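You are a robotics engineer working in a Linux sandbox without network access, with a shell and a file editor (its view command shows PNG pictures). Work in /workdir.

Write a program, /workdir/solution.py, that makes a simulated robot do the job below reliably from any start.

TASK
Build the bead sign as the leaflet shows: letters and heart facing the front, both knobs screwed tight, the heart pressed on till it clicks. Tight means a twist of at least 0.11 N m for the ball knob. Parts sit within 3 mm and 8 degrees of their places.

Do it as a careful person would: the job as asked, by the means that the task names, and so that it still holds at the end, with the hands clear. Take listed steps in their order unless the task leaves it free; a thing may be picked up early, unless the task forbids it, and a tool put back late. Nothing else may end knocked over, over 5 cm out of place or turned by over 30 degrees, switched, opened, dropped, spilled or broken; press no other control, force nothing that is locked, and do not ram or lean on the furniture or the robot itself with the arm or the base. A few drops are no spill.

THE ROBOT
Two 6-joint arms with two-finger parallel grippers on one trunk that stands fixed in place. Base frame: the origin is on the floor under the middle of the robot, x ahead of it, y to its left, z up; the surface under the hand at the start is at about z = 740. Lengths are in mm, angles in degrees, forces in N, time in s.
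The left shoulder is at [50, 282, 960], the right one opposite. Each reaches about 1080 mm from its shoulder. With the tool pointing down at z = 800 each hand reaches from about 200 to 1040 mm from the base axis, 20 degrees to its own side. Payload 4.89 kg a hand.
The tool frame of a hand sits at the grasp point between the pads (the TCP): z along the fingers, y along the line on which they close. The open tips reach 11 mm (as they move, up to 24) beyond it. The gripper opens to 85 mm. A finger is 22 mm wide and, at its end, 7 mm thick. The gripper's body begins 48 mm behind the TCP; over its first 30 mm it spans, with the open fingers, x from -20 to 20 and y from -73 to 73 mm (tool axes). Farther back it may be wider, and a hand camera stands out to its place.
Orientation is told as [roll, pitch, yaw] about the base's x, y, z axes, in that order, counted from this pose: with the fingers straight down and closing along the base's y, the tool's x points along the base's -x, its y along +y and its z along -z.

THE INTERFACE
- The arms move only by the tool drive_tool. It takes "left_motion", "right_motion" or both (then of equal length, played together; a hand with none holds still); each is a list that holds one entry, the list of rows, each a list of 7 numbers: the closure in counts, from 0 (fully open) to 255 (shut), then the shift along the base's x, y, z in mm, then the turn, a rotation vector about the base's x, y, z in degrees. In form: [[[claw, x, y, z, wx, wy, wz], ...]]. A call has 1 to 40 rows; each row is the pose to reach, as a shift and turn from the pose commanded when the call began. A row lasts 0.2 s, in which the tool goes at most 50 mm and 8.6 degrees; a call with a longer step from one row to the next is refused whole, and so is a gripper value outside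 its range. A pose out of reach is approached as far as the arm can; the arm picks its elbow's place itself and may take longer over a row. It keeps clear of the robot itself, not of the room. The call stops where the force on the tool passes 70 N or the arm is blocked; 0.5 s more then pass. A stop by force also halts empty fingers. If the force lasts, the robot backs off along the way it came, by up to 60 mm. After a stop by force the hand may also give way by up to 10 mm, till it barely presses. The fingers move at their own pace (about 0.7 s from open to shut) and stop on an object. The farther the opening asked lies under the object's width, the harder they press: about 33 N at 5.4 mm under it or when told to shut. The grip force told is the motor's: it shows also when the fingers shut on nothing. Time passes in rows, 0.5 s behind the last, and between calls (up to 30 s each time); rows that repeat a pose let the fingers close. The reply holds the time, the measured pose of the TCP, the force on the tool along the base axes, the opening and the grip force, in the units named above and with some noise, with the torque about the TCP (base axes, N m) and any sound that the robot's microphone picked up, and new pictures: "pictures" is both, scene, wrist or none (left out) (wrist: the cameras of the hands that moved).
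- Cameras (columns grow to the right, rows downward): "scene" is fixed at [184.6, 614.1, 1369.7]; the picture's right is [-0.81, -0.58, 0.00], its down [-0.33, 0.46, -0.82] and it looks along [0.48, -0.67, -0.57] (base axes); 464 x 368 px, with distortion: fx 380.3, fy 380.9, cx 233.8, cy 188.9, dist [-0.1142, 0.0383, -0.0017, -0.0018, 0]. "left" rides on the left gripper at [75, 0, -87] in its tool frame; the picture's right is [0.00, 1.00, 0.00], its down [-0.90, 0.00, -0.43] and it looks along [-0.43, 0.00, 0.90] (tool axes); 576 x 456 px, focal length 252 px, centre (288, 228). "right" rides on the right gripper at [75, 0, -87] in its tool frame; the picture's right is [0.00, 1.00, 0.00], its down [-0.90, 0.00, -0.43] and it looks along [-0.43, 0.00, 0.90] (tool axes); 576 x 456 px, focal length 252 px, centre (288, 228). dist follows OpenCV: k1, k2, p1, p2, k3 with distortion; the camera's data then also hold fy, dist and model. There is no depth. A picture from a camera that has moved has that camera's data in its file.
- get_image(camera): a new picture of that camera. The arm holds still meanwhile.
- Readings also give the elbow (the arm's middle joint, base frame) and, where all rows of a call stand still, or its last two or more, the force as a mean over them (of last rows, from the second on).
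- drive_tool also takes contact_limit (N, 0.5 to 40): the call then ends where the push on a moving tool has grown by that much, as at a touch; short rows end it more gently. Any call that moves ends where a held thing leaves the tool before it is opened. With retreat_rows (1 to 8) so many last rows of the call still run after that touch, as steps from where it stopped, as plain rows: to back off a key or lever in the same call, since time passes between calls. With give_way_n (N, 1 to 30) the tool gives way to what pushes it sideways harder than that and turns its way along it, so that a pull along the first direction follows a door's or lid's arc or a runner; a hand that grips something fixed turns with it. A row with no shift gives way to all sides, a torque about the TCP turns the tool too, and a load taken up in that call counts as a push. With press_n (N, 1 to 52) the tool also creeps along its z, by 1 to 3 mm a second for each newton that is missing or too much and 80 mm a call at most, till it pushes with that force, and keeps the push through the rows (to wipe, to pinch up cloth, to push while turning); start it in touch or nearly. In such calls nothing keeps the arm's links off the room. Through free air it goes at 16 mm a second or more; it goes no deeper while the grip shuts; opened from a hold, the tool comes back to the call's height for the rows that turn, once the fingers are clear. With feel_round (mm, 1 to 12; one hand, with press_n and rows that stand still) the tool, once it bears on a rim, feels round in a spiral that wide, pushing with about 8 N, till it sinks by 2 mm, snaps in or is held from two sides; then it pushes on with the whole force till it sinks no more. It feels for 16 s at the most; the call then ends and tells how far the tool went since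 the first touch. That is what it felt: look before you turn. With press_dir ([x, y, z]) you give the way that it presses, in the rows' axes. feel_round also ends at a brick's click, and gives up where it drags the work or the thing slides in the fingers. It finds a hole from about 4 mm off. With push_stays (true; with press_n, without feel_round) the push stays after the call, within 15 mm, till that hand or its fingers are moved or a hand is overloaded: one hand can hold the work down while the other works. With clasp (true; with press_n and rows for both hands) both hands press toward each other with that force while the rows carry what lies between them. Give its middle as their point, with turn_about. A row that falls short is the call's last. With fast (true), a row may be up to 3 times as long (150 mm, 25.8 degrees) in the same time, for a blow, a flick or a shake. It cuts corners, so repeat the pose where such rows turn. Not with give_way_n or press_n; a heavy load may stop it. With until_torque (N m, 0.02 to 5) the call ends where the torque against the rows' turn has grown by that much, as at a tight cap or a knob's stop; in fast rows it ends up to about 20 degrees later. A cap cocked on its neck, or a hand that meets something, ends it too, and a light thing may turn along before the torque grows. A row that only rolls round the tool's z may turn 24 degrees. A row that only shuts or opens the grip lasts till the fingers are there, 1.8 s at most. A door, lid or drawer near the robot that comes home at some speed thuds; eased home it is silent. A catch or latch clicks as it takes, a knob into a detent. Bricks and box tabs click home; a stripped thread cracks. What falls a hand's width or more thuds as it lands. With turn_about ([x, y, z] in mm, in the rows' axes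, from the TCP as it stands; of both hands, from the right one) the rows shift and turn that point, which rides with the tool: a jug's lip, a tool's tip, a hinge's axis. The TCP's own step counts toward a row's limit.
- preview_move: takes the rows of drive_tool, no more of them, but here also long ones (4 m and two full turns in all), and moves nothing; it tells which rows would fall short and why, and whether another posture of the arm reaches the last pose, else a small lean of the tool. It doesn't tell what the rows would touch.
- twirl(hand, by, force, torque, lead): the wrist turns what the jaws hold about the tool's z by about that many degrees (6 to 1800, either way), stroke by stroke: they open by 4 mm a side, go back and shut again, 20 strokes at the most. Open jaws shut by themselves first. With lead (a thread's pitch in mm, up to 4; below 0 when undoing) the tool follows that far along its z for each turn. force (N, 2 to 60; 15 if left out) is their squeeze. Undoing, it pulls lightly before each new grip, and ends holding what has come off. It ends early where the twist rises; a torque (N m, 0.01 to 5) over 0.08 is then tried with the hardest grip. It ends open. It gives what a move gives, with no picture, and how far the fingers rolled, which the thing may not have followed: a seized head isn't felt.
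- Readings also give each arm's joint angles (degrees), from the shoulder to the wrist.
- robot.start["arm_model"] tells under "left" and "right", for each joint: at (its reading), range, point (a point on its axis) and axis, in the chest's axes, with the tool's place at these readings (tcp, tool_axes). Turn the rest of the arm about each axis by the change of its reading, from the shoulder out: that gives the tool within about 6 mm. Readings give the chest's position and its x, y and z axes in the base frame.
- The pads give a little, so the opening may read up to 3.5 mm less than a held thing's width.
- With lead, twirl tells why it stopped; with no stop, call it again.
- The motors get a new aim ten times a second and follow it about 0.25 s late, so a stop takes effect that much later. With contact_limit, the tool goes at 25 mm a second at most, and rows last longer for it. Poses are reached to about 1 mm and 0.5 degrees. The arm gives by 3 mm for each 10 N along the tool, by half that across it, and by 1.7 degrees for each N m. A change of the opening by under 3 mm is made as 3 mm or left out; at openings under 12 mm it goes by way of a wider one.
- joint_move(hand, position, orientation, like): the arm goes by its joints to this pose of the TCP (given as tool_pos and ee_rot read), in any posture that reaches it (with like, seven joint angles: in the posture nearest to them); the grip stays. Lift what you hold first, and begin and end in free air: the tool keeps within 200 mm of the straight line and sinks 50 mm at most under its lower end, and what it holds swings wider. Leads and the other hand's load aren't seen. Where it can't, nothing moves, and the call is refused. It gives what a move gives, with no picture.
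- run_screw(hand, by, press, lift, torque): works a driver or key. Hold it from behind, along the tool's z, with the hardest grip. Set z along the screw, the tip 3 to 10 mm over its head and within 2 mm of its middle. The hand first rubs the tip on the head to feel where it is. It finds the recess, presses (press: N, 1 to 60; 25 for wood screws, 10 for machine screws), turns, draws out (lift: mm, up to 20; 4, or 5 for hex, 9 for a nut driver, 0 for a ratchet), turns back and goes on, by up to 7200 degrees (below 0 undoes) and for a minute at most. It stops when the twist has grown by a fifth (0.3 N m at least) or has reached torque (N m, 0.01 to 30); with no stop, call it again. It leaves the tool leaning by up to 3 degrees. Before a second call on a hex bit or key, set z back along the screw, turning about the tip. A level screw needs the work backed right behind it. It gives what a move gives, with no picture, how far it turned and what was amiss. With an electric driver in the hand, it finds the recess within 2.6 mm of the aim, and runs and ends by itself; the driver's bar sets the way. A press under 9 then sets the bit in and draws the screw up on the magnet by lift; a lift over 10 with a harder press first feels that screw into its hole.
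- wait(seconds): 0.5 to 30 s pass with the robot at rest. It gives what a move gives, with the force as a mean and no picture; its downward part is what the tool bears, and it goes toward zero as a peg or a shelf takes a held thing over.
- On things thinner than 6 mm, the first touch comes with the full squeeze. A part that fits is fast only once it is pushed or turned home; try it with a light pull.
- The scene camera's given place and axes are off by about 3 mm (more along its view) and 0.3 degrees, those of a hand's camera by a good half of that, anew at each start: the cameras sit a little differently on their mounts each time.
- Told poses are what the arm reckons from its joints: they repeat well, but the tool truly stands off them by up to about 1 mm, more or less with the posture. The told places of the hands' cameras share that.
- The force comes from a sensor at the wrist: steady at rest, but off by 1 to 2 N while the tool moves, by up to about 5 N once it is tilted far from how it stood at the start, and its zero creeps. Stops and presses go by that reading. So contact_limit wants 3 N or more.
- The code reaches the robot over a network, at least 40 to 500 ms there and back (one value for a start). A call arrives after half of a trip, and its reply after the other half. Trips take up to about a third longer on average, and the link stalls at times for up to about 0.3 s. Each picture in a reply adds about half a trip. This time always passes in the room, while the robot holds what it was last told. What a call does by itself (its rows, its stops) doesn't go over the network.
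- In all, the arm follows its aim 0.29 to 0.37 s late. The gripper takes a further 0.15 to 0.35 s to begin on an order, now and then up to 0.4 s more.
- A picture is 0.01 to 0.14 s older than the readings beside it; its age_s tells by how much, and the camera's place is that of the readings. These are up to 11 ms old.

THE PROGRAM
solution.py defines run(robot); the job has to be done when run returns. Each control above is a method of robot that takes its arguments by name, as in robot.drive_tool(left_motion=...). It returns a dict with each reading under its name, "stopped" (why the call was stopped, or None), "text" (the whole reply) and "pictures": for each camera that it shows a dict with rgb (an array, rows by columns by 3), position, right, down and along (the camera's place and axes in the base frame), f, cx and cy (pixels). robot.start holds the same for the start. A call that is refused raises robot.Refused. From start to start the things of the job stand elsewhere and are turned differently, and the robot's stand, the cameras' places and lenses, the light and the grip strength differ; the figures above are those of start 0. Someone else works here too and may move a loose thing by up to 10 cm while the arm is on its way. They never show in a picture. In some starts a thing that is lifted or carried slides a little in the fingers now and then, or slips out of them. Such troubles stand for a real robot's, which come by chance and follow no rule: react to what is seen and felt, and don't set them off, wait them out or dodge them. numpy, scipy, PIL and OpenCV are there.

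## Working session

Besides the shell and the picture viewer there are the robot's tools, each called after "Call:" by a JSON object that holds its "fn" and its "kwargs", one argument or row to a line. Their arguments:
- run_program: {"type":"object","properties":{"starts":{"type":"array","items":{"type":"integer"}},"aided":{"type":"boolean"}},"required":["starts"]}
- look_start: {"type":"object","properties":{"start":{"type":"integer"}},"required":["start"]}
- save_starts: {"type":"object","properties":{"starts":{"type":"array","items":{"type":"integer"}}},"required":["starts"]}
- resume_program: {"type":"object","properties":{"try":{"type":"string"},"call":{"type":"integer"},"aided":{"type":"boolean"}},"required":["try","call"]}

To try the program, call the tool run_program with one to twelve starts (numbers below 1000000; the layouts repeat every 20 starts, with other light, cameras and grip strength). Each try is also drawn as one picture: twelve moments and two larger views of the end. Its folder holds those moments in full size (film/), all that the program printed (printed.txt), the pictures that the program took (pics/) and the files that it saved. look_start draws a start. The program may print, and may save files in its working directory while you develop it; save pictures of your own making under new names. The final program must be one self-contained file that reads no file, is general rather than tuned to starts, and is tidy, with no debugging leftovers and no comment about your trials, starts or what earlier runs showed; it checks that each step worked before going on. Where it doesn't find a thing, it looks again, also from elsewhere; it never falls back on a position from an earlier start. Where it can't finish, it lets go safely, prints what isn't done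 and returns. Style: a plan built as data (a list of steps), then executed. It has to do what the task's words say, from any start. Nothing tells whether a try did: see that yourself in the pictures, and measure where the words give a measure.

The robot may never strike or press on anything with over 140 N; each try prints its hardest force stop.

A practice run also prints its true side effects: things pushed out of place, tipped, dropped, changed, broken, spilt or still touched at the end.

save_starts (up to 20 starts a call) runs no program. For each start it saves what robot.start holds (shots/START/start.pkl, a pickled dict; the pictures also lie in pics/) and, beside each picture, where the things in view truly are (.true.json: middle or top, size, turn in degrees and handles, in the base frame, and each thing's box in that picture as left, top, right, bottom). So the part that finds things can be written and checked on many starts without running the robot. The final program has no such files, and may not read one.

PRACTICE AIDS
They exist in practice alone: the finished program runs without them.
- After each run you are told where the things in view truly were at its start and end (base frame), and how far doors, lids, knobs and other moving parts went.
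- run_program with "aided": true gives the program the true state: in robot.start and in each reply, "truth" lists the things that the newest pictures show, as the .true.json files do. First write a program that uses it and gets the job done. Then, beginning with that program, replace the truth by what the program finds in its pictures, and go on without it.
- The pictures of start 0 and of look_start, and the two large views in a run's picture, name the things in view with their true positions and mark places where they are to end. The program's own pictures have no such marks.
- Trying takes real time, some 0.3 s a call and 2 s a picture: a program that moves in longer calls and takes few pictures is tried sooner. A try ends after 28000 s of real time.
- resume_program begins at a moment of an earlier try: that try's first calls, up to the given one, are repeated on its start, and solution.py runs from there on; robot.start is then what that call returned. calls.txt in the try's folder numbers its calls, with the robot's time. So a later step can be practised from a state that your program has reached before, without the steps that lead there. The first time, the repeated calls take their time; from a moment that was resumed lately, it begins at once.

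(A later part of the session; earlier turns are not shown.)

```bash
cd /workdir; cat src/a_vision.py
```

```text
"""Builds the bead-and-block sign.

Everything is found with the hand cameras: colour blobs are matched to solid models of the
parts, and the models' edges are then fitted to the picture. Units: mm, degrees, N.
"""
import contextlib
import functools
import itertools
import math
from dataclasses import dataclass, field

import cv2
import numpy as np
from scipy.spatial import ConvexHull
from scipy.spatial.transform import Rotation

# ---------------------------------------------------------------- the kit

TABLE = 740.0
BASE_HEIGHT, BEAD_HEIGHT, BLOCK_SIZE, RAIL_HEIGHT, PEG_HEIGHT = 38.0, 22.0, 42.0, 14.0, 14.0
ROD_X = (-99.0, -33.0, 33.0, 99.0)          # left to right, seen from the front
ROD_TOP = (147.0, 139.0, 139.0, 147.0)      # above the table
RAIL_LEVEL = BASE_HEIGHT + 2 * BEAD_HEIGHT + BLOCK_SIZE + 1
TOP_LEVEL = RAIL_LEVEL + RAIL_HEIGHT
THREAD_PITCH, KNOB_TORQUE = 1.0, 0.2        # mm, N m
UP = np.array([0.0, 0.0, 1.0])


# ---------------------------------------------------------------- geometry

def turn(vector):
    return Rotation.from_rotvec(np.asarray(vector, float), degrees=True).as_matrix()


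def turn_vector(matrix):
    return Rotation.from_matrix(matrix).as_rotvec(degrees=True)


def unit(vector):
    return vector / max(np.linalg.norm(vector), 1e-9)


def bearing(vector):
    return math.degrees(math.atan2(vector[1], vector[0]))


def wrap(angle, period=360.0):
    return (angle + period / 2) % period - period / 2


def angle_between(a, b):
    return math.degrees(math.acos(np.clip(unit(a) @ unit(b), -1, 1)))


@dataclass(eq=False)
class Pose:
    p: np.ndarray
    R: np.ndarray = field(default_factory=lambda: np.eye(3))

    def __post_init__(self):
        self.p = np.array(self.p, float)

    def __matmul__(self, other):
        return Pose(self.p + self.R @ other.p, self.R @ other.R)

    def __call__(self, points):
        return np.asarray(points, float) @ self.R.T + self.p

    def inverse(self):
        return Pose(-self.R.T @ self.p, self.R.T)

    def shifted(self, shift):
        return Pose(self.p + shift, self.R)

    @property
    def yaw(self):
        return bearing(self.R[:, 0])

    @property
    def tilt(self):
        return angle_between(self.R[:, 2], UP)


# ---------------------------------------------------------------- solid models

def box(x, y, z0, z1):
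    return np.array([[i * x, j * y, k] for i in (-1, 1) for j in (-1, 1) for k in (z0, z1)], float)


def ring(radius, z, x=0.0, count=32):
    a = np.linspace(0, 2 * np.pi, count, endpoint=False)
    return np.column_stack([x + radius * np.cos(a), radius * np.sin(a), np.full(count, float(z))])


def lathe(profile, x=0.0):
    return np.vstack([ring(radius, z, x) for radius, z in profile])


def ball(radius, z0, z1, rings):
    a = np.linspace(math.asin(z0 / radius), math.asin(z1 / radius), rings)
    return lathe(zip(radius * np.cos(a), radius * np.sin(a)))


def lobe(side):
    outline = np.vstack([ring(14.0, 0, 11.8 * side)[:, :2], [[0, -32.2]]])
    return np.array([[x, y, z] for y, z in outline for x in (-6.0, 6.0)])


@dataclass(eq=False)
class Shape:
    """Convex solids of the part's colour, with holes and pins. The origin is where it is gripped."""
    solids: list
    foot: float                                 # how far the underside lies below the origin
    width: float                                # between the fingers
    bite: float                                 # how far the finger tips should reach past the origin
    period: float = 0.0                         # turn about z after which it looks the same; 0: round
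    holes: list = field(default_factory=list)   # rim points and the way that the mouth faces
    pins: list = field(default_factory=list)

    def __post_init__(self):
        self.points = np.vstack(self.solids)
        self.faces = []     # of a box: corners and normal
        if len(self.points) == 8:
            self.faces = [(self.points[self.points @ normal == (self.points @ normal).max()], normal)
                          for normal in np.vstack([np.eye(3), -np.eye(3)])]
        low, high = self.points.min(axis=0), self.points.max(axis=0)
        spans = [np.linspace(a, b, 2 + int((b - a) / 12)) for a, b in zip(low, high)]
        self.probes = np.stack(np.meshgrid(*spans), axis=-1).reshape(-1, 3)

    def resting(self, xy, R):
        height = self.foot if R[2, 2] > 0.99 else -(self.points @ R[2]).min()
        return Pose([xy[0], xy[1], TABLE + height], R)


def bore(radius, z0, z1, x=0.0):
    return [(ring(radius, z0, x, 16), -UP), (ring(radius, z1, x, 16), UP)]


BEAD = Shape([ball(13.5, -11, 11, 11)], 11.0, 27.0, 8.0, holes=bore(3.5, -10, 10))
KNOB = Shape([lathe([(10.5, -13), (14, -8), (15, -1.5), (14, 5.5), (11.3, 10.3), (6.3, 14), (1.5, 15)])],
             13.0, 30.0, 8.0, holes=[(ring(3.5, -13, 0, 16), -UP)])
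BLOCK = Shape([box(21, 21, -21, 21)], 21.0, 42.0, -3.0, 90.0, bore(3.5, -21, 21))
RAIL = Shape([box(125, 16, -7, 7)], 7.0, 32.0, 5.0, 180.0, [hole for x in ROD_X for hole in bore(3.7, -7, 7, x)])
PEG = lathe([(3, 7), (3, 18), (2.2, 20.2), (0.8, 21)])
CROWN = Shape(RAIL.solids, 7.0, 32.0, 5.0, 180.0,   # the rail with its peg and both knobs
              pins=[PEG] + [KNOB.points + (x, 0, 20) for x in ROD_X[::3]])
HEART = Shape([lobe(-1), lobe(1), lathe([(13.0, -42), (12.7, -33.5), (7.2, -24.3)])], 42.0, 51.6, 6.0,
              360.0, [(ring(3.6, -42, 0, 16), -UP)])
RODS = [lathe([(3, BASE_HEIGHT), (3, top - taper), (end, top + 0.7)], x)
        for x, top, taper, end in zip(ROD_X, ROD_TOP, (0.5, 3, 3, 0.5), (2.1, 1.3, 1.3, 2.1))]
BASE = Shape([box(150, 45, 2, BASE_HEIGHT)], 0.0, 90.0, 0.0, 180.0, pins=RODS)

KINDS = {   # name: shape, colour, how many
    "base": (BASE, "brown", 1), "rail": (RAIL, "brown", 1), "heart": (HEART, "red", 1),
    "knob": (KNOB, "black", 2), "crown": (CROWN, "brown", 0),
    "red bead": (BEAD, "red", 2), "beige bead": (BEAD, "beige", 2),
    "pink bead": (BEAD, "pink", 2), "white bead": (BEAD, "white", 2),
    "L block": (BLOCK, "red", 1), "O block": (BLOCK, "white", 1),
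    "V block": (BLOCK, "pink", 1), "E block": (BLOCK, "grey", 1),
}

# Hues as log(R/G), log(B/G), counted from the hue of the teal table top.
HUES = {"table": (0.0, 0.0), "blue": (0.12, 0.22), "plain": (0.26, 0.0), "beige": (0.39, -0.26),
        "brown": (0.64, -0.33), "pink": (0.61, 0.11), "red": (1.25, 0.16)}
HUE_INDEX = {name: i for i, name in enumerate(HUES)}
HUE_INDEX.update(white=HUE_INDEX["plain"], grey=HUE_INDEX["plain"], black=HUE_INDEX["plain"])


# ---------------------------------------------------------------- pictures

CAMERA_AXES = turn([0, -25.5, 0]) @ turn([0, 0, 90])
CAMERA_MOUNT = Pose([75, 0, -87], CAMERA_AXES)


def tip_reach(opening):
    """How far the finger tips stand beyond the TCP."""
    return float(np.interp(opening, [0, 18, 28, 41, 51, 68, 85], [24.3, 24.1, 23.6, 22.5, 20.8, 16.7, 10.9]))


def gripper_solids(opening):
    """The gripper as convex solids in the tool frame."""
    tip, half = tip_reach(opening), opening / 2

    def slab(x, side, corners):
        return np.array([[i * x, side * y, z] for i in (-1, 1) for y, z in corners])

    solids = [box(20, 20, -70, -52), lathe([(38, -66), (38, -100)])]
    for side in (-1, 1):
        knuckle = (half + 33, tip - 52)
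        solids += [slab(11, side, [(half, tip), (half + 7, tip), (half + 7, tip - 38), (half, tip - 38)]),
                   slab(8, side, [(half + 7, tip - 8), (half + 12, tip - 10), (half + 14, tip - 38),
                                  (half + 7, tip - 38)]),
                   slab(19, side, [(half + 2, tip - 42), (half + 13, tip - 42), (20, -80), (8, -80)]),
                   slab(14, side, [(half + 10, tip - 43), (knuckle[0], tip - 45), knuckle,
                                   (half / 3 + 55, -85), (20, -85)])]
    return solids


@dataclass(eq=False)
class Camera:
    """What is learnt about a hand's camera while the job runs."""
    mount: Pose = field(default_factory=lambda: CAMERA_MOUNT)
    table_hue: np.ndarray = None


class Screen:
    """A convex solid, a little enlarged, that hides what lies behind it."""

    def __init__(self, solid):
        self.solid, self.middle = solid, solid.mean(axis=0)
        self.radius = np.linalg.norm(solid - self.middle, axis=1).max() + 2

    def planes(self):
        return np.unique(ConvexHull(self.solid).equations.round(4), axis=0) - (0, 0, 0, 1.2)

    def hides(self, eye, points):
        passing = np.linalg.norm(np.cross(points - eye, self.middle - eye), axis=1)
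        if not np.any(passing < self.radius * np.linalg.norm(points - eye, axis=1)):
            return np.zeros(len(points), bool)
        normals, offsets = self.planes[:, :3], self.planes[:, 3]
        rates = (points - eye) @ normals.T + 1e-9
        crossings = -(normals @ eye + offsets) / rates
        enters = np.where(rates < 0, crossings, 0).max(axis=1, initial=0)
        return enters < np.where(rates > 0, crossings, 1).min(axis=1, initial=1)


class View:
    """One picture of a hand's camera, with its pixels sorted by hue."""

    def __init__(self, picture, tcp, opening, camera):
        axes = np.column_stack([picture["right"], picture["down"], picture["along"]])
        self.tool = Pose(tcp, turn(turn_vector(axes @ CAMERA_AXES.T)))
        self.camera = camera
        self.focal = picture["f"]
        self.centre = np.array([picture["cx"], picture["cy"]]) - 0.5
        self.rgb = np.asarray(picture["rgb"], np.float32)[..., :3]
        self.size = self.rgb.shape[:2]

        hidden = self.paint([self.tool(solid) for solid in gripper_solids(opening)])
        hidden[[0, -1]] = hidden[:, [0, -1]] = 1
        self.margin = cv2.distanceTransform(1 - hidden, cv2.DIST_L2, 3)

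        logs = np.log(cv2.GaussianBlur(self.rgb, (0, 0), 0.9) + 4)
        self.light = logs[..., 1]
        hue = logs[..., [0, 2]] - logs[..., [1]]
        if camera.table_hue is None:
            teal = (hue[..., 0] < -0.11) & (np.abs(hue[..., 1]) < 0.14) & (self.light > 3.6)
            camera.table_hue = np.median(hue[teal], axis=0)
        hue -= camera.table_hue
        self.hues = np.argmin([np.hypot(hue[..., 0] - a, hue[..., 1] - b) for a, b in HUES.values()], axis=0)

    @property
    def eye(self):
        return self.tool @ self.camera.mount

    def project(self, points):
        local = self.eye.inverse()(points)
        return self.centre + self.focal * local[..., :2] / np.maximum(local[..., 2:], 5.0)

    def centroid(self, mask, window, z):
        """The middle of the area that a mask covers at a height."""
        eye = self.eye
        pixels = np.argwhere(mask)[:, ::-1] + window[:2]
        rays = np.column_stack([(pixels - self.centre) / self.focal, np.ones(len(pixels))]) @ eye.R.T
        depths = (z - eye.p[2]) / np.minimum(rays[:, 2], -0.05)
        return eye.p + np.average(rays * depths[:, None], axis=0, weights=np.abs(depths) ** 3 + 1e-9)

    def paint(self, solids, window=None):
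        """Mask of convex solids, in the whole picture or a window (left, top, width, height) of it."""
        left, top, width, height = window or (0, 0, self.size[1], self.size[0])
        mask = np.zeros((height, width), np.uint8)
        for solid in solids:
            pixels = np.clip(self.project(solid) - (left, top), -1e4, 1e4)
            cv2.fillConvexPoly(mask, cv2.convexHull(np.round(pixels * 8).astype(np.int32)), 1, shift=3)
        return mask

    def lookup(self, image, pixels):
        """Nearest pixel values; the border's outside the picture."""
        u = np.clip(np.round(pixels[..., 0]), 0, self.size[1] - 1).astype(int)
        v = np.clip(np.round(pixels[..., 1]), 0, self.size[0] - 1).astype(int)
        return image[v, u]

    def colours(self, pixels):
        return cv2.remap(self.rgb, pixels.astype(np.float32), None, cv2.INTER_CUBIC,
                         borderMode=cv2.BORDER_REPLICATE)

    def in_sight(self, points, screens=()):
        """Which points are hidden neither by the gripper nor by one of the screens."""
        seen = self.lookup(self.margin, self.project(points)) > 4
        for screen in screens:
            seen[seen] = ~screen.hides(self.eye.p, points[seen])
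        return seen

    def share(self, points, colour):
        """The share of the visible points that show this colour; nan where most are hidden."""
        seen = self.in_sight(points)
        if seen.mean() < 0.3:
            return math.nan
        return float(np.mean(self.lookup(self.hues, self.project(points))[seen] == HUE_INDEX[colour]))


# ---------------------------------------------------------------- fitting models to edges

def contour(view, points, spacing=3.0):
    """Points along the outline of a convex solid, with their outward normals in the picture."""
    pixels = view.project(points)
    hull = cv2.convexHull(pixels.astype(np.float32), returnPoints=False)[:, 0]
    hull = np.append(hull, hull[0])
    sides = np.diff(pixels[hull], axis=0)
    lengths = np.linalg.norm(sides, axis=1) + 1e-9
    ends = np.cumsum(lengths)
    along = np.linspace(0, ends[-1], int(np.clip(ends[-1] / spacing, 12, 400)), endpoint=False)
    side = np.searchsorted(ends, along, side="right")
    part = (1 - (ends[side] - along) / lengths[side])[:, None]
    normals = sides[side][:, ::-1] * (1, -1) / lengths[side, None]
    return points[hull[side]] * (1 - part) + points[hull[side + 1]] * part, normals


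def model_edges(view, shape, pose, screens):
    """Visible edge points of a shape, their normals, and which of them are its outer outline."""
    def facing_camera(outlines, least):
        return [pose(outline) for outline, normal in outlines
                if (pose.R @ normal) @ unit(view.eye.p - pose(outline.mean(axis=0))) > least]

    solids = [pose(solid) for solid in shape.solids]
    inside = cv2.distanceTransform(view.paint(solids), cv2.DIST_L2, 3)
    edges = []
    for outline in solids:
        points, normals = contour(view, outline)
        keep = view.lookup(inside, view.project(points) + 2 * normals) == 0
        edges.append((points[keep], normals[keep], np.ones(keep.sum(), bool)))
    for outline in facing_camera(shape.faces, 0.3):
        points, normals = contour(view, outline)
        keep = view.lookup(inside, view.project(points)) > 7
        edges.append((points[keep], normals[keep], np.zeros(keep.sum(), bool)))
    for outline in facing_camera(shape.holes, 0.45):
        points, normals = contour(view, outline)
        edges.append((points, normals, np.zeros(len(points), bool)))
    for pin in shape.pins:
        points, normals = contour(view, pose(pin), 1.5)
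        keep = pose.inverse()(points)[:, 2] > pin[:, 2].min() + 3
        edges.append((points[keep], normals[keep], np.zeros(keep.sum(), bool)))
    points, normals, outer = (np.concatenate(column) for column in zip(*edges))
    seen = view.in_sight(points, screens)
    return points[seen], normals[seen], outer[seen]


def find_edges(view, pixels, normals, outer, colour, span):
    """Offsets along the normals to the likeliest colour edges, and whether there is one."""
    steps = np.arange(-span - 2, span + 2.1, 0.5)
    lines = pixels[:, None] + steps[None, :, None] * normals[:, None]
    sideways = normals[:, None, ::-1] * (1, -1)
    profile = sum(view.colours(lines + k * sideways) for k in (-1, 0, 1)) / 3
    slope = np.linalg.norm(profile[:, 4:] - profile[:, :-4], axis=2)
    steps, lines = steps[2:-2], lines[:, 2:-2]

    def own(offset):
        return view.lookup(view.hues, lines + offset * normals[:, None]) == HUE_INDEX[colour]

    plausible = np.where(outer[:, None], (0.25 + own(-2.5)) * (1.25 - own(2.5)), 1.0)
    score = slope * plausible * np.exp(-0.5 * (steps / span) ** 2)
    rows, last = np.arange(len(pixels)), len(steps) - 2
    peak = score[:, 1:-1].argmax(axis=1) + 1
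    for _ in range(3):
        peak = np.clip(peak - 1 + np.argmax([slope[rows, peak + k] for k in (-1, 0, 1)], axis=0), 1, last)
    before, top, after = (slope[rows, peak + k] for k in (-1, 0, 1))
    fraction = np.clip(0.5 * (before - after) / np.minimum(before - 2 * top + after, -1e-6), -1, 1)
    return steps[peak] + 0.5 * fraction, top > 7


def fit(views, kind, pose, slack, spans=(6, 4, 2.5, 2, 2), screens=(), axes=None, calibrate=False):
    """Fits a part's pose to its edges in the views; returns it with the share of edges that agree,
    counted in the direction in which that share is least.

    slack: how far the pose may be off, as shifts and turns along the axes (else the base frame's).
    screens: solids that may hide the part. With calibrate, the camera's mount is fitted too.
    """
    shape, colour, _ = KINDS[kind]
    spread = np.array([*slack, 0.2] + ([3, 3, 3, 0.4, 0.4, 0.4] if calibrate else []), float)
    state = np.zeros(len(spread))   # pose, outward bias of the edges in pixels, mount
    camera, start, agreeing = views[0].camera, pose, 0.0
    mount, axes = camera.mount, np.eye(3) if axes is None else axes
    screens = [Screen(solid) for solid in screens]
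    for span in spans:
        jacobians, offsets, directions, expected = [], [], [], np.zeros((2, 2))
        for view in views:
            points, normals, outer = model_edges(view, shape, pose, screens)
            if len(points) < 8:
                continue
            eye = view.eye
            offset, found = find_edges(view, view.project(points), normals, outer, colour, span)
            local = eye.inverse()(points)
            pull = np.column_stack([normals, -(normals * local[:, :2]).sum(axis=1) / local[:, 2]])
            pull *= view.focal / local[:, 2:]
            own = pull @ eye.R.T @ axes
            columns = [own, np.radians(np.cross((points - pose.p) @ axes, own)), outer[:, None]]
            if calibrate:
                columns += [-pull, -np.radians(np.cross(local, pull))]
            jacobians.append(np.hstack(columns)[found])
            offsets.append((offset - state[6] * outer)[found])
            directions.append(normals[found])
            expected += normals[outer | found].T @ normals[outer | found]
        if sum(map(len, offsets)) < 8:
            return start, 0.0
        jacobian, offset = np.vstack(jacobians), np.concatenate(offsets)
        step = np.zeros(len(state))
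        for scale in (span / 2, span / 3, span / 5, span / 6):
            weight = 4.0 / (1 + ((offset - jacobian @ step) / scale) ** 2)
            step = np.linalg.solve(jacobian.T @ (jacobian * weight[:, None]) + np.diag(spread ** -2.0),
                                   jacobian.T @ (weight * offset) - state / spread ** 2)
        state += step
        pose = Pose(start.p + axes @ state[:3], turn(axes @ state[3:6]) @ start.R)
        if calibrate:
            camera.mount = mount @ Pose(state[7:10], turn(state[10:13]))
        good = np.vstack(directions)[np.abs(offset - jacobian @ step) < 0.8]
        padding, overall = 15 * np.eye(2), len(good) / np.trace(expected)
        agreeing = float(np.linalg.eigvals(np.linalg.solve(expected + padding, good.T @ good + overall * padding)).real.min())
    return pose, agreeing


ON_TABLE = (10, 10, 0.4, 0.03, 0.03, 10)


# ---------------------------------------------------------------- finding things on the table

@dataclass(eq=False)
class Thing:
    kind: str
    pose: Pose
    score: float = 0.0
    view: View = None       # the latest picture that showed it
    read: bool = False      # whether it is known which way round it lies
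    ways: list = None       # till then, the turns of its pose that are not yet ruled out

    @property
    def shape(self):
        return KINDS[self.kind][0]

    def solids(self):
        return [self.pose(solid) for solid in self.shape.solids]


HEART_LYING = turn([0, 98.5, 0])


def ways_to_lie(shape):
    if shape is HEART:
        return [turn([0, 0, yaw]) @ HEART_LYING for yaw in range(0, 360, 12)]
    if shape.period:
        return [turn([0, 0, yaw]) for yaw in np.linspace(0, shape.period, int(shape.period / 6), endpoint=False)]
    return [np.eye(3)]


def match_blob(view, blob, window, kind):
    """The resting pose in which a kind of part best covers a blob, and how well it does."""
    shape = KINDS[kind][0]
    best = Thing(kind, None)
    for R in ways_to_lie(shape):
        z = shape.resting((0, 0), R).p[2]
        middle = view.centroid(blob, window, z)
        pose = shape.resting(middle, R)
        for _ in range(2):
            mask = view.paint([pose(solid) for solid in shape.solids], window)
            if not mask.any():
                return best
            overlap = (mask & blob).sum() / (mask | blob).sum()
            if overlap > best.score:
                best = Thing(kind, pose, overlap, view)
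            pose = pose.shifted((middle - view.centroid(mask, window, z)) * (1, 1, 0))
        if not 0.35 < mask.sum() / blob.sum() < 2.8:
            break
    return best


def blobs(view, hue):
    """Whole blobs of a hue that lie on the table: mask, window, and lightness against the table."""
    mask = ((view.hues == HUE_INDEX[hue]) & (view.margin > 3)).astype(np.uint8)
    mask = cv2.morphologyEx(mask, cv2.MORPH_OPEN, np.ones((3, 3)))
    for outline in cv2.findContours(mask, cv2.RETR_EXTERNAL, cv2.CHAIN_APPROX_NONE)[0]:
        if cv2.contourArea(outline) < 40 or view.lookup(view.margin, outline[:, 0]).min() < 4.5:
            continue
        x, y, w, h = cv2.boundingRect(outline)
        pad = 8 + max(w, h) // 4
        left, top = max(x - pad, 0), max(y - pad, 0)
        area = np.s_[top:y + h + pad, left:x + w + pad]
        blob = np.zeros(mask[area].shape, np.uint8)
        cv2.drawContours(blob, [outline - (left, top)], -1, 1, -1)
        around = cv2.dilate(blob, np.ones((15, 15))) > cv2.dilate(blob, np.ones((5, 5)))
        table = around & (view.hues[area] == HUE_INDEX["table"])
        if table.sum() > 0.35 * around.sum():
            inside = view.light[area][cv2.erode(blob, np.ones((3, 3))) > 0]
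            lightness = np.percentile(inside, 65) - np.percentile(view.light[area][table], 75)
            if lightness < -0.3:    # blur lets the brighter table eat into a dark part's hue
                rgb = view.rgb[area]
                own, other = np.median(rgb[blob > 0], axis=0), np.median(rgb[table], axis=0)
                nearer = np.linalg.norm(rgb - own, axis=2) < np.linalg.norm(rgb - other, axis=2)
                blob = blob | (cv2.dilate(blob, np.ones((3, 3))) & nearer)
            yield blob, (left, top, blob.shape[1], blob.shape[0]), lightness


def detect(view):
    """The parts that lie wholly visible on the table."""
    found = []
    for hue in ("brown", "red", "pink", "beige", "plain"):
        for blob, window, lightness in blobs(view, hue):
            colour = hue
            if hue == "plain":
                colour = "white" if lightness > 0.2 else "grey" if lightness > -0.55 else "black"
            convex = np.zeros_like(blob)
            cv2.fillConvexPoly(convex, cv2.convexHull(cv2.findNonZero(blob)), 1)
            matches = [match_blob(view, blob if shape is HEART else convex, window, kind)
                       for kind, (shape, own, count) in KINDS.items() if own == colour and count]
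            matches = [thing for thing in matches if thing.score > 0.65]
            for thing in matches:
                thing.pose, agreeing = fit([view], thing.kind, thing.pose, ON_TABLE, (5, 3, 2, 2))
                thing.score = (thing.score + agreeing) / 2
            best = max(matches, key=lambda thing: thing.score, default=None)
            if best and best.score > 0.62:
                found.append(best)
    return found


# ---------------------------------------------------------------- telling which way round a part lies

STROKES = {
    "L": [[(-6, 11), (-6, -11), (8, -11)]],
    "O": [[(10.5 * math.cos(a), 11.5 * math.sin(a)) for a in np.linspace(0, 2 * np.pi, 24)]],
    "V": [[(-9, 11), (0, -11), (9, 11)]],
    "E": [[(8, 11), (-7, 11), (-7, -11), (8, -11)], [(-7, 0), (7, 0)]],
}
FRONT = np.array([0.0, -1.0, 0.0])
WAYS = {    # turns that leave the outline (nearly) as it is
    BASE: [np.eye(3), turn([0, 0, 180])],
    BLOCK: list(Rotation.create_group("O").as_matrix()),
    BEAD: [np.eye(3)] + [turn([0, 0, yaw]) @ turn([0, tilt, 0])
                         for tilt in (42, 54, 66, 78, 90) for yaw in range(0, 360, 12)],
}


@dataclass
class Mark:
    """A letter, a row of hearts or a hole: points on its face, and the pattern at them."""
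    name: str
    points: np.ndarray
    normal: np.ndarray
    pattern: np.ndarray
    reach: float    # how far off its absence can be trusted, seen squarely


@functools.cache
def marks(kind):
    def mark(name, points, normal, pattern, reach, keep=True):
        keep = np.broadcast_to(keep, pattern.shape)
        return Mark(name, points[keep], normal, cv2.GaussianBlur(pattern.astype(np.float32), (0, 0), 1.3)[keep], reach)

    shape = KINDS[kind][0]
    if shape is BASE:
        x, z = np.meshgrid(np.arange(-125.0, 126), np.arange(10.0, 31))
        hearts = (np.abs(x) < 110) & (np.hypot(wrap(x, 33), z - 20) < 8)
        return [mark("front", np.dstack([x, 0 * x - 45, z]), FRONT, hearts, 1300)]
    u, v = np.meshgrid(np.arange(-17.0, 18), np.arange(-17.0, 18))
    radius = np.hypot(u, v)
    found = [mark("hole", np.dstack([u, v, 0 * u]) + rim.mean(axis=0), normal, radius < 3.5, 450,
                  radius < (7.5 if shape is BEAD else 15)) for rim, normal in shape.holes]
    if shape is BLOCK:
        letter = np.zeros(u.shape, np.uint8)
        for stroke in STROKES[kind[0]]:
            cv2.polylines(letter, [np.round(np.array(stroke) + 17).astype(np.int32)], False, 1, 4)
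        found.append(mark("front", np.dstack([u, 0 * u - 21, v]), FRONT, letter, 1300))
    return found


def likeness(view, pose, mark, screens):
    """How well a mark shows where the pose puts it, and whether it would have to show there."""
    ray = view.eye.p - pose(mark.points.mean(axis=0))
    squareness = pose.R @ mark.normal @ unit(ray)
    if squareness < 0.25:
        return 0.0, False
    points = pose(mark.points)
    seen = view.in_sight(points, screens)
    if seen.mean() < (0.5 if len(points) > 2000 else 0.95):
        return 0.0, False
    colours = view.colours(view.project(points[seen])[None])[0]
    colours = colours - colours.mean(axis=0)
    response = unit(mark.pattern[seen] - mark.pattern[seen].mean()) @ colours
    score = np.linalg.norm(response) / math.sqrt((colours ** 2).sum() + 50 * len(colours))
    if mark.name == "hole" and response.sum() > 0:
        score = 0.0
    return float(score), np.linalg.norm(ray) < squareness * mark.reach


def face_shown(kind, R, side):
    """What a block or the base, turned by R, shows on one side."""
    if R @ FRONT @ side > 0.9:
        return "O" if kind[0] == "O" else tuple(np.round(R[:, 2] + 0.1))
    return "hole" if abs(R[:, 2] @ side) > 0.9 else "plain"


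def telling_sides(thing):
    """The level directions from which a look would rule out some of the ways that a part may lie."""
    if thing.shape is BEAD:
        return [turn([0, 0, yaw]) @ FRONT for yaw in range(0, 360, 45)]
    return [thing.pose.R @ side for side in np.vstack([np.eye(3), -np.eye(3)])
            if abs(thing.pose.R[2] @ side) < 0.5
            and len({face_shown(thing.kind, way, side) for way in thing.ways or WAYS[thing.shape]}) > 1]


def read_sides(view, thing, screens):
    """Rules out ways that a block or the base may lie, and turns its pose to the most upright of the rest."""
    ways = thing.ways or WAYS[thing.shape]
    scores = {mark.name: np.zeros(len(ways)) for mark in marks(thing.kind)}
    possible = np.ones(len(ways), bool)
    for (i, way), mark in itertools.product(enumerate(ways), marks(thing.kind)):
        score, must_show = likeness(view, thing.pose @ Pose([0, 0, 0], way), mark, screens)
        scores[mark.name][i] = max(scores[mark.name][i], score)
        possible[i] &= score > 0.22 or not must_show
    for score in scores.values():
        if score.max() > 0.5:
            possible &= score > score.max() - (0.2 if thing.kind[0] == "O" else 0.08)
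    ways = list(itertools.compress(ways, possible))
    if not ways:
        thing.ways, thing.read = None, False
        return
    best = max(ways, key=lambda way: thing.pose.R[2] @ way[:, 2])
    thing.pose = Pose(thing.pose.p, thing.pose.R @ best)
    thing.ways = [best.T @ way for way in ways]
    thing.read = all(way[1, 1] > 0.9 and (abs(way[2, 2]) if thing.kind[0] == "O" else way[2, 2]) > 0.9
                     for way in thing.ways)


def read_bead(view, thing, screens):
    """Finds a bead's bore, if one of its ends shows."""
    def score(R):
        return max(likeness(view, Pose(thing.pose.p, R), mark, screens)[0] for mark in marks(thing.kind))

    R = np.eye(3)
    if score(R) < 0.6:
        R = max(WAYS[BEAD], key=lambda way: score(way) + 0.15 * way[2, 2] ** 8)
    if score(R) > 0.6 or R[2, 2] > 0.99 and score(R) > 0.45:
        thing.pose, thing.read = Pose(thing.pose.p, R), True
    if thing.pose.tilt > 10:
        thing.pose, _ = fit([view], thing.kind, BEAD.resting(thing.pose.p, thing.pose.R), (*ON_TABLE[:5], 0.03))
```

```bash
cd /workdir; cat src/b_hand.py
```

```text
# ---------------------------------------------------------------- free space

CELL = 3.0
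GRID_X, GRID_Y = np.arange(150, 1200, CELL), np.arange(-900, 750, CELL)
LEVELS = np.array([0.0, 12, 25, 40, 60, 80, 100, 125, 150, 180, 220, 270])


class Room:
    """Heights of all that isn't part of the kit. Space counts as taken until the table is seen through it."""

    def __init__(self):
        self.cells = np.dstack(np.meshgrid(GRID_X, GRID_Y, [TABLE], indexing="ij"))
        self.height = np.full(self.cells.shape[:2], np.inf)

    def carve(self, view, kit):
        for hue, region in (("table", True), ("blue", self.cells[..., 1] > 0)):
            bare = cv2.morphologyEx((view.hues == HUE_INDEX[hue]).astype(np.uint8), cv2.MORPH_OPEN, np.ones((5, 5)))
            _, labels, stats, _ = cv2.connectedComponentsWithStats(bare)
            bare = (bare > 0) & (stats[labels, cv2.CC_STAT_AREA] > 1500)
            bare = (bare | (cv2.dilate(view.paint(kit), np.ones((11, 11))) > 0)) & (view.margin > 3)
            for level in LEVELS:
                todo = (self.height > level) & region
                clear = view.lookup(bare, view.project(self.cells[todo] + level * UP))
                self.height[todo] = np.where(clear, level, self.height[todo])

    def heights(self):
        """Nothing stands before the table, and what is tall on it (the leaflet) leans away."""
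        free, x = self.height == 0, GRID_X[:, None]
        last_free = np.maximum.accumulate(np.where(free, x, -np.inf), axis=0)
        before = np.isinf(last_free) & free.any(axis=0) & (x < 550)
        return np.where(before, 0.0, np.minimum(self.height, 70 + 2.2 * (x - last_free)))


class Space:
    """For each level, the distance to the nearest thing that rises above it; below zero inside one."""

    def __init__(self, room, solids=()):
        tops = np.zeros(room.height.shape, np.float32)
        for solid in sorted(solids, key=lambda solid: solid[:, 2].max()):
            corners = np.round((solid[:, 1::-1] - (GRID_Y[0], GRID_X[0])) / CELL * 8).astype(np.int32)
            cv2.fillConvexPoly(tops, cv2.convexHull(corners), float(solid[:, 2].max() - TABLE), shift=3)
        tops = np.maximum(tops, room.heights())
        masks = [(tops > level).astype(np.uint8) for level in LEVELS]
        self.distance = CELL * np.array([cv2.distanceTransform(1 - mask, cv2.DIST_L2, 5)
                                         - cv2.distanceTransform(mask, cv2.DIST_L2, 5) for mask in masks])

    def gaps(self, centres, radii):
        level = np.searchsorted(LEVELS, centres[:, 2] - radii - TABLE - 8, side="right") - 1
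        i = np.clip(np.round((centres[:, 0] - GRID_X[0]) / CELL), 0, len(GRID_X) - 1).astype(int)
        j = np.clip(np.round((centres[:, 1] - GRID_Y[0]) / CELL), 0, len(GRID_Y) - 1).astype(int)
        return self.distance[np.maximum(level, 0), i, j] - radii


# ---------------------------------------------------------------- the arms

DOWN = np.diag([-1.0, 1.0, -1.0])
UPPER_ARM, FOREARM, ARM_OFFSET, WRIST_LINK, HAND_LENGTH = 425.0, 392.0, 134.0, 100.0, 242.0
FULL_REACH, FULL_ROLL, WIDE = 810.0, 166.0, 85.0


class Setback(Exception):
    """Something went otherwise than meant."""


def facing(yaw, pitch=0.0, roll=0.0):
    return Rotation.from_euler("xyz", [roll, pitch, yaw], degrees=True).as_matrix() @ DOWN


def lean(tool):
    return angle_between(tool.R[:, 2], -UP)


def apart(a, b):
    """Distance and angle between two poses."""
    return np.linalg.norm(a.p - b.p), np.linalg.norm(turn_vector(a.R @ b.R.T))


@functools.cache
def gripper_balls(opening):
    """Balls (x, y, z, radius) that fill the fingers, and others for the body and the camera."""
    tip, half = tip_reach(opening), opening / 2
    fingers = [(x, side * (half + radius), tip - back, radius) for side in (-1, 1) for x in (-7.5, 0, 7.5)
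               for back, radius in ((3.5, 3.5), (15, 6), (33, 7))]
    body = [(x, side * y, z, 12) for side in (-1, 1) for x in (-6, 6)
            for y, z in ((half + 4, tip - 54), (half + 22, tip - 56), (half / 3 + 45, -80))]
    body += [(0, 0, -72, 22), (0, 0, -105, 38), (0, 0, -160, 42), (72, -14, -104, 22), (72, 14, -104, 22)]
    return np.array(fingers, float), np.array(body, float)


class Hand:
    """One arm with its gripper and camera."""

    def __init__(self, robot, side):
        self.robot, self.side = robot, side
        self.outward = 1 if side == "left" else -1
        self.shoulder = np.array([60.0, 420.0 * self.outward, 960.0])
        self.home = Pose([340, 340 * self.outward, 1060], facing(0))
        self.camera = Camera()
        self.held = None    # the part in the fingers, with its pose in the tool frame
        self.heard = ""
        self.note(robot.start)
        self.aim, self.opening = self.pose, round(self.width)

    def note(self, reply):
        roll, pitch, yaw = reply[f"{self.side}_ee_rot"]
        self.pose = Pose(reply[f"{self.side}_tool_pos"], facing(yaw, pitch, roll))
        self.width = reply[f"{self.side}_gripper_width"]
        self.force = np.array(reply[f"{self.side}_contact_force"])
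        self.heard += str(reply.get("heard") or "")

    def load(self):
        return [self.pose(solid) for solid in self.held.solids()] if self.held else []

    # ---- what the arm can do

    def heading(self, tool):
        offset = tool.p - HAND_LENGTH * tool.R[:, 2] - self.shoulder
        aside = math.asin(min(ARM_OFFSET / math.hypot(*offset[:2]), 1.0))
        return bearing(offset) + self.outward * math.degrees(aside)

    def posture(self, tool):
        """Points along the wrist and forearm, the arm's stretch, and the last joint's angle."""
        heading = math.radians(self.heading(tool))
        across = np.array([-math.sin(heading), math.cos(heading), 0.0])
        link = unit(np.cross(across, tool.R[:, 2]))
        wrist = tool.p - HAND_LENGTH * tool.R[:, 2]
        corner = wrist + WRIST_LINK * link
        end = corner + self.outward * ARM_OFFSET * across
        stretch = np.linalg.norm(end - self.shoulder)
        along = (end - self.shoulder) / stretch
        foot = min((stretch ** 2 + UPPER_ARM ** 2 - FOREARM ** 2) / (2 * stretch), UPPER_ARM)
        elbow = self.shoulder + foot * along + math.sqrt(UPPER_ARM ** 2 - foot ** 2) * np.cross(along, across)
        points = np.array([wrist, corner, *np.linspace(end, elbow, 4)])
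        return points, stretch, bearing(link @ tool.R)

    def crowding(self, tool, opening, space):
        """Grows as the arm or its load nears an obstacle; about 10 at a touch."""
        fingers, body = gripper_balls(opening)
        groups = [(tool(fingers[:, :3]), fingers[:, 3], 9), (tool(body[:, :3]), body[:, 3], 16),
                  (self.posture(tool)[0], 55.0, 25)]
        if min((centres[:, 2] - radii).min() for centres, radii, _ in groups) < TABLE + 1:
            return math.inf
        if self.held:
            groups.append(((tool @ self.held.pose)(self.held.shape.probes), 0.0, 12))
        return sum(10 * max(1 - space.gaps(centres, radii).min() / wanted, 0) ** 2
                   for centres, radii, wanted in groups)

    def strain(self, tool, opening, space):
        """How awkward a pose is; infinite out of reach."""
        _, stretch, roll = self.posture(tool)
        if not 260 < stretch < FULL_REACH or abs(roll) > FULL_ROLL or lean(tool) > 80:
            return math.inf
        return self.crowding(tool, opening, space) + (max(stretch - 740, 0) / 50) ** 2 + (roll / 130) ** 2

    def effort(self, tool):
        """A small cost for being far from a pose."""
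        distance, angle = apart(self.aim, tool)
        return distance / 1000 + min(angle, 60) / 150

    def within_reach(self, tool):
        while self.posture(tool)[1] > FULL_REACH - 4:
            tool = tool.shifted(4 * unit((self.shoulder - tool.p) * (1, 1, 0)))
        return tool

    def route(self, stops, step, swing=6.0):
        """Poses along straight legs between stops, never turning through the last joint's limit."""
        def angles(pose):
            roll, pitch, yaw = Rotation.from_matrix(pose.R @ DOWN).as_euler("xyz", degrees=True)
            heading = self.heading(pose)
            return np.array([heading + wrap(yaw - heading), pitch, roll])

        poses = []
        for start, end in zip(stops, stops[1:]):
            first, last = angles(start), angles(end)
            count = math.ceil(max(np.linalg.norm(end.p - start.p) / step, np.linalg.norm(last - first) / swing))
            poses += [Pose(start.p + (end.p - start.p) * k / count, facing(*(first + (last - first) * k / count)))
                      for k in range(1, count + 1)]
        return poses or [stops[-1]]

    # ---- moving

    def drive(self, poses, **options):
        """One call. Keeps track of the commanded pose, and notices a lost load."""
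        closure = 255 * (1 - self.opening / WIDE)
        rows = [[float(v) for v in (closure, *(pose.p - self.aim.p), *turn_vector(pose.R @ self.aim.R.T))]
                for pose in poses]
        reply = self.robot.drive_tool(**{f"{self.side}_motion": [rows]}, **options)
        self.note(reply)
        aim = poses[-1]
        if reply["stopped"]:
            aim = min(self.route([self.aim, *poses], 0.3, 0.3), key=lambda pose: sum(apart(pose, self.pose)))
        distance, angle = apart(self.pose, aim)
        trust = 1.0 if distance > 1.5 or angle > 1.0 else 0.15
        self.aim = Pose(aim.p + trust * (self.pose.p - aim.p), turn(trust * turn_vector(self.pose.R @ aim.R.T)) @ aim.R)
        if self.held and (self.width < self.held.shape.width / 3 or "left the tool" in (reply["stopped"] or "")):
            kind, self.held = self.held.kind, None
            raise Setback(f"the {kind} slipped out of the fingers")
        return reply

    def move(self, *stops, step=35.0):
        poses = self.route([self.aim, *stops], step)
        for first in range(0, len(poses), 20):
            chunk = poses[first:first + 20]
            reply = self.drive(chunk + chunk[-1:])
            if reply["stopped"]:
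                raise Setback(f"the {self.side} arm was stopped: {reply['stopped']}")
        if apart(self.pose, stops[-1])[0] > 10:
            raise Setback(f"the {self.side} arm fell short")

    def feel(self, goal, limit, step=4.0):
        """Goes straight toward a pose until something pushes back; tells whether it did."""
        poses = self.route([self.aim, goal], max(step, apart(self.aim, goal)[0] / 38))
        return bool(self.drive(poses, contact_limit=limit)["stopped"])

    def travel(self, goal, space):
        """Goes up, across and down to a pose by the least crowded of a few ways."""
        start, best = self.aim, (math.inf, [goal])
        for rise in (0, 40, 80, 120, 170, 230):
            z = max(start.p[2], goal.p[2]) + rise
            first, last = (self.within_reach(pose.shifted((z - pose.p[2]) * UP)) for pose in (start, goal))
            halfway = self.route([first, last], 20)
            halfway = halfway[len(halfway) // 2]
            for back in (0, 90, 180):
                penalty = rise / 60 + back / 60
                if penalty >= best[0] or z > 1130:
                    continue
                stops = [first, halfway.shifted([-back, 0, 0]), last, goal]
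                poses = self.route([start, *stops[:3]], 20, 12)[1:] or [last]
                cost = penalty + max(self.crowding(pose, self.opening, space) for pose in poses)
                best = min(best, (cost, stops), key=lambda way: way[0])
        self.move(*best[1])

    def overfly(self, goal):
        """Goes straight up to the height of a pose that is above everything, then across."""
        self.rise(max(goal.p[2] - self.aim.p[2], 0), goal)

    def rise(self, height, *onward):
        self.move(self.within_reach(self.aim.shifted(height * UP)), *onward)

    def set_fingers(self, opening):
        if opening != self.opening:
            self.opening = opening
            self.drive([self.aim] * 3)

    def release(self):
        width, self.held = self.width, None
        self.set_fingers(min(round(width + 12), WIDE))

    def twirl(self, by, torque):
        """Turns a knob along its thread; returns how far, and why it stopped."""
        self.held = None
        reply = self.robot.twirl(hand=self.side, by=by, torque=torque, lead=math.copysign(THREAD_PITCH, by))
        self.note(reply)
        self.aim, self.opening = self.pose, round(self.width)
        return abs(reply.get("fingers rolled", 0.0)), reply["stopped"] or ""

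    def clicked(self):
        return "snap" in self.heard or "click" in self.heard

    def picture(self):
        reply = self.drive([self.aim] * 2, pictures="wrist")
        return View(reply["pictures"][self.side], self.pose.p, self.width, self.camera)
```

```bash
cd /workdir; sed -n 1,330p src/c_job.py
```

```text
# ---------------------------------------------------------------- choosing grasps

STANDOFF = Pose([0, 0, -60])


@dataclass
class Move:
    """A way to carry a part: it is taken at pick and held at grip (tool frame) on its way to goal."""
    cost: float = math.inf
    hand: Hand = None
    pick: Pose = None
    grip: Pose = None
    goal: Pose = None


def alike(thing):
    """All poses that mean the same for a part."""
    spins = {BEAD: range(0, 360, 15), KNOB: range(0, 360, 15), RAIL: (0, 180), HEART: (0, 180)}
    flips = (0, 180) if thing.shape is BEAD else (0,)
    return [Pose(thing.pose.p, thing.pose.R @ turn([0, flip, 0]) @ turn([0, 0, spin]))
            for flip in flips for spin in spins.get(thing.shape, (0,))]


def turned_like(thing, pose):
    """Of the poses with the same outline as a block's or the base's, the one nearest to another."""
    return min((thing.pose @ Pose([0, 0, 0], way) for way in WAYS[thing.shape]), key=lambda own: apart(own, pose)[1])


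def grasps(shape, pose, axes, pitches):
    """Tool poses with the fingers closing along those of the part's axes that are level."""
    for closing in (sign * pose.R[:, axis] for axis in axes for sign in (1, -1)):
        if abs(closing[2]) > 0.1:
            continue
        for pitch in pitches:
            R = facing(bearing(closing) - 90, pitch)
            aside = np.clip(-10 * R[2, 0], -5, 5)     # toward the pads' lower corner
            depth = (pose.p[2] - TABLE - 2.5 - (11 - abs(aside)) * abs(R[2, 0])) / -R[2, 2]
            yield Pose(pose.p - R @ (aside, 0, tip_reach(shape.width) - min(shape.bite, depth)), R)


def approach_opening(shape):
    return round(shape.width + 16)


# ---------------------------------------------------------------- what stands where

SURVEY = [("right", 540, -260), ("right", 760, -260), ("right", 760, -60), ("right", 580, -40),
          ("left", 560, 200), ("left", 740, 200)]
SURVEY_HEIGHT = 1060

# How likely a tap ends so, by how far hole and tip are apart.
NEARLY_IN, ON_THE_RIM = ((0.3, 0.7, 1.3, 2.2), (0.1, 1, 1, 0.03)), ((0.3, 0.7, 1.2, 1.6), (0.02, 0.1, 0.8, 1))


class Bench:
    """The two hands and what they have seen."""

    def __init__(self, robot):
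        self.robot = robot
        self.hands = {side: Hand(robot, side) for side in ("left", "right")}
        self.room = Room()
        self.base = None
        self.loose = []     # parts on the table
        self.built = []     # parts on the base, posed in its frame
        self.heart_home = False
        self.chance = np.random.default_rng(0)

    def mounted(self):
        return [self.base.pose(solid) for thing in self.built for solid in thing.solids()]

    def solids(self, without=None):
        solids = [solid for thing in self.loose if thing is not without for solid in thing.solids()]
        if self.base and self.base is not without:
            solids += self.base.solids() + [self.base.pose(rod) for rod in RODS] + self.mounted()
        return solids

    def space(self, without=None):
        return Space(self.room, self.solids(without))

    def send_home(self, hand):
        if apart(hand.aim, hand.home)[0] > 20:
            hand.overfly(hand.home)

    def make_way_for(self, hand):
        for other in self.hands.values():
            if other is not hand:
                self.send_home(other)

    def bring(self, hand, tool):
        self.make_way_for(hand)
        hand.travel(tool, self.space())

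    # ---- looking

    def look(self, hand):
        """Takes a picture and brings the list of loose parts up to date."""
        view = hand.picture()
        hidden = view.paint(self.mounted() + hand.load())
        for new in detect(view):
            if new.shape is BASE:
                self.enter_base(new)
            elif not view.lookup(hidden, view.project(new.pose.p)):
                self.enter(new)
        for thing in list(self.loose):
            if thing.view is not view and not view.lookup(hidden, view.project(thing.pose.p)):
                self.recheck(thing, view)
        for thing in self.loose:
            near = np.linalg.norm(thing.pose.p - view.eye.p) < 240
            if thing.view is view and (thing.shape is BLOCK and (near or not thing.read) or thing.shape is BEAD and near):
                screens = [Screen(solid) for solid in self.solids(thing) + hand.load()]
                (read_sides if thing.shape is BLOCK else read_bead)(view, thing, screens)
        if self.base and not self.base.read:
            read_sides(view, self.base, [Screen(solid) for solid in self.solids(self.base)])
        return view

    def enter_base(self, new):
        if not self.base:
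            self.base = new
        elif np.linalg.norm(new.pose.p - self.base.pose.p) > 8 or abs(wrap(new.pose.yaw - self.base.pose.yaw, 180)) > 4:
            self.base.pose = turned_like(new, self.base.pose)
        self.base.view = new.view

    def enter(self, new):
        same = [thing for thing in self.loose if thing.kind == new.kind]
        for old in same:
            if np.linalg.norm(old.pose.p - new.pose.p) < 14:
                if new.shape is BLOCK:
                    new.pose = turned_like(new, old.pose)
                    if apart(new.pose, old.pose)[1] > 12:
                        old.read, old.ways = False, None
                elif new.shape is BEAD:
                    new.pose.R = old.pose.R
                old.pose, old.score, old.view = new.pose, new.score, new.view
                return
        self.loose.append(new)
        missing = KINDS[new.kind][2] - sum(thing.kind == new.kind for thing in self.built)
        if len(same) >= missing:
            self.loose.remove(min(same + [new], key=lambda thing: (thing.view is new.view, thing.score)))

    def recheck(self, thing, view):
        """For a part that wasn't made out where it is believed to be."""
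        core = thing.pose(0.5 * thing.shape.points)
        if view.share(core, "table") > 0.6:
            self.loose.remove(thing)
        elif view.share(core, KINDS[thing.kind][1]) > 0.6:
            pose, agreeing = fit([view], thing.kind, thing.pose, ON_TABLE, screens=self.solids(thing))
            if agreeing > 0.55:
                thing.pose, thing.view = pose, view

    def sweep(self, enough, yaws):
        """Looks over the table from above until it has seen enough."""
        for yaw, (side, x, y) in itertools.product(yaws, SURVEY):
            if enough():
                return
            hand = self.hands[side]
            self.make_way_for(hand)
            hand.set_fingers(WIDE)
            hand.overfly(hand.within_reach(Pose([x, y, SURVEY_HEIGHT], facing(yaw, 10))))
            view = self.look(hand)
            self.room.carve(view, self.solids())

    def survey(self):
        self.sweep(lambda: False, (0,))
        self.sweep(lambda: self.base, (60, -60))
        if not self.base:
            raise Setback("the base is not to be seen")

    def calibrate(self, side):
        """Learns how a hand's camera sits on its mount, from views all round the base."""
        hand, views = self.hands[side], []
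        self.make_way_for(hand)
        centre = hand.within_reach(Pose([*self.base.pose.p[:2], 1040], facing(0)))
        for yaw, z in ((-135, 1040), (-90, 965), (-30, 1040), (30, 965), (90, 1040), (135, 965)):
            self.bring(hand, Pose([*centre.p[:2], z], facing(hand.heading(centre) + yaw)))
            views.append(self.look(hand))
        pose, agreeing = fit(views, "base", self.base.pose, ON_TABLE, (8, 5, 3, 2, 2, 2), calibrate=True)
        if agreeing < 0.6:
            hand.camera.mount, self.base = CAMERA_MOUNT, None
            self.survey()
            raise Setback("the pictures of the base disagree")
        self.base.pose = pose

    def read(self, thing):
        """Looks at one more side of a part, one that is easy to see."""
        space, looks = self.space(), []
        for side, hand, askew, pitch, height in itertools.product(
                telling_sides(thing), self.hands.values(), (0, -30, 30), (-25, -10), (120, 180)):
            face = np.array([*thing.pose.p[:2], TABLE + 20]) + side * (45 if thing.shape is BASE else 21)
            tool = Pose(face + height * UP, facing(bearing(-side) + askew, pitch))
            cost = hand.strain(tool, WIDE, space) + abs(askew) / 30 + pitch / 10 + height / 100
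            looks.append((cost + hand.effort(tool) + 3 * self.chance.random(), hand, tool))
        _, hand, tool = min(looks, key=lambda look: look[0])
        hand.set_fingers(WIDE)
        self.bring(hand, tool)
        self.look(hand)

    def read_base(self):
        for _ in range(6):
            if self.base.read:
                return
            self.read(self.base)
        raise Setback("the hearts on the base are not to be seen")

    def find(self, kind):
        def candidates():
            return [thing for thing in self.loose if thing.kind == kind]

        self.sweep(candidates, (0, 60, -60))
        if not candidates():
            raise Setback(f"no {kind} is to be seen")
        return min(candidates(), key=lambda thing: np.linalg.norm(thing.pose.p - self.base.pose.p))

    # ---- fetching

    def best_move(self, thing, goals, around, at_goal, headroom, steepest, axes=(1,)):
        """The least awkward way to take a part to one of the goals, each of which has a cost of its own."""
        best, opening = Move(), approach_opening(thing.shape)
        pitches = range(-50, 51, 10) if steepest > 10 else (0,)
        for hand, pose in itertools.product(self.hands.values(), alike(thing)):
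            for pick in grasps(thing.shape, pose, axes, pitches):
                grip, cost = pick.inverse() @ pose, None
                for goal, extra in goals:
                    place = goal @ grip.inverse()
                    if lean(place) > steepest or abs(place.R[2, 1]) > 0.1:
                        continue
                    if cost is None:
                        cost = hand.effort(pick) + lean(pick) / 15 + (lean(pick) / 30) ** 2 + max(
                            hand.strain(tool, opening, around) for tool in (pick, pick @ STANDOFF))
                    if cost + extra < best.cost:
                        total = cost + extra + (lean(place) / 45) ** 2 + max(
                            hand.strain(tool, opening, at_goal) for tool in (place, place.shifted(headroom * UP)))
                        if total < best.cost:
                            best = Move(total, hand, pick, grip, goal)
        return best

    def free_spot(self, space, shape):
        """The place well inside the table, in easy reach of both hands, that is farthest from everything."""
        x, y = np.meshgrid(GRID_X, GRID_Y, indexing="ij")
        size = np.linalg.norm(shape.points[:, :2], axis=1).max()
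        inland = CELL * cv2.distanceTransform((self.room.height == 0).astype(np.uint8), cv2.DIST_L2, 5)
        worth = (np.minimum(space.distance[0] - size, 65) + np.minimum(space.distance[4], 150) / 3
                 + 3 * np.minimum(inland - size, 55) - np.hypot(x - 560, y) / 8 + 6 * self.chance.random(x.shape))
        spot = np.unravel_index(worth.argmax(), worth.shape)
        return x[spot], y[spot]

    def choose(self, thing, step):
        """The move that takes a part to its seat, or else to a place where it is better to take."""
        seat, around, bare = self.base.pose @ step.seat, self.space(thing), Space(self.room)

        def direct(part):
            return self.best_move(part, [(seat, 0)], around, bare, step.hover, 75 if part.shape is HEART else 5)

        move = direct(thing)
        if move.cost < 8:
            return move, True
        spot, goals = self.free_spot(around, thing.shape), []
        for yaw in range(0, 360, 45):
            R = turn([0, 0, yaw]) @ (HEART_LYING if thing.shape is HEART else np.eye(3))
            goal = thing.shape.resting(spot, R).shifted(6 * UP)
            if thing.shape is BLOCK and thing.pose.tilt > 135:
                goals += [(goal @ Pose([0, 0, 0], turn(half_way)), 0) for half_way in ([0, 90, 0], [-90, 0, 0])]
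            else:
                goals.append((goal, 3 + min(direct(Thing(thing.kind, goal)).cost, 30)))
        detour = self.best_move(thing, goals, around, around, 60, 55, (0, 1) if thing.shape is BLOCK else (1,))
        if math.isinf(min(move.cost, detour.cost)):
            raise Setback(f"the {thing.kind} is out of reach")
        return (move, True) if move.cost <= detour.cost else (detour, False)

    def grasp(self, thing, move):
        hand = move.hand
        hand.move(move.pick @ STANDOFF)
        if hand.feel(move.pick, 7) and apart(hand.pose, move.pick)[0] > 2.5:
            hand.rise(60)
            raise Setback(f"the fingers met something on their way to the {thing.kind}")
        hand.set_fingers(0)
        if not -5 < hand.width - thing.shape.width < 2:
            hand.release()
            hand.rise(60)
            raise Setback(f"the fingers missed the {thing.kind}")
        self.loose.remove(thing)
        hand.held = Thing(thing.kind, move.grip.shifted((0, 0, hand.pose.p[2] - move.pick.p[2])))
        hand.rise(55)

    def put_down(self, hand, goal):
        """Lets go only once the table is felt."""
        tool = goal @ hand.held.pose.inverse()
        self.bring(hand, tool.shifted(50 * UP))
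        hand.move(tool.shifted(16 * UP))
        if not hand.feel(tool.shifted(-16 * UP), 3, 2):
            raise Setback(f"no table was felt under the {hand.held.kind}")
        thing = Thing(hand.held.kind, hand.held.shape.resting(goal.p, goal.R))
        self.loose.append(thing)
        hand.release()
        hand.move(hand.aim @ STANDOFF)
        return thing

    def fetch(self, step):
        """Picks up a part for a step, from a fresh close look, and returns the hand that holds it."""
        for hand in self.hands.values():
            if hand.held and hand.held.kind == step.kind:
                return hand
        view = None
        for _ in range(30):
            thing = self.find(step.kind)
            unclear = thing.shape is BLOCK or thing.shape is BEAD and view and thing.view is view
            if unclear and not thing.read and telling_sides(thing):
                self.read(thing)
                continue
            move, direct = self.choose(thing, step)
            hand, above = move.hand, move.pick @ STANDOFF
            distance, angle = apart(hand.aim, above)
            if view is None or thing.view is not view or distance > 15 or angle > 16:
                hand.set_fingers(approach_opening(thing.shape))
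                self.bring(hand, above)
                view = self.look(hand)
                if thing.view is not view and thing in self.loose:
                    self.loose.remove(thing)
                continue
            self.grasp(thing, move)
            if direct:
                return hand
            moved = self.put_down(hand, move.goal)
            if thing.shape is BLOCK and thing.read and max(thing.pose.tilt, move.goal.tilt) < 10:
                moved.read, moved.ways = True, thing.ways
        raise Setback(f"the {step.kind} could not be picked up")

    # ---- mounting
```

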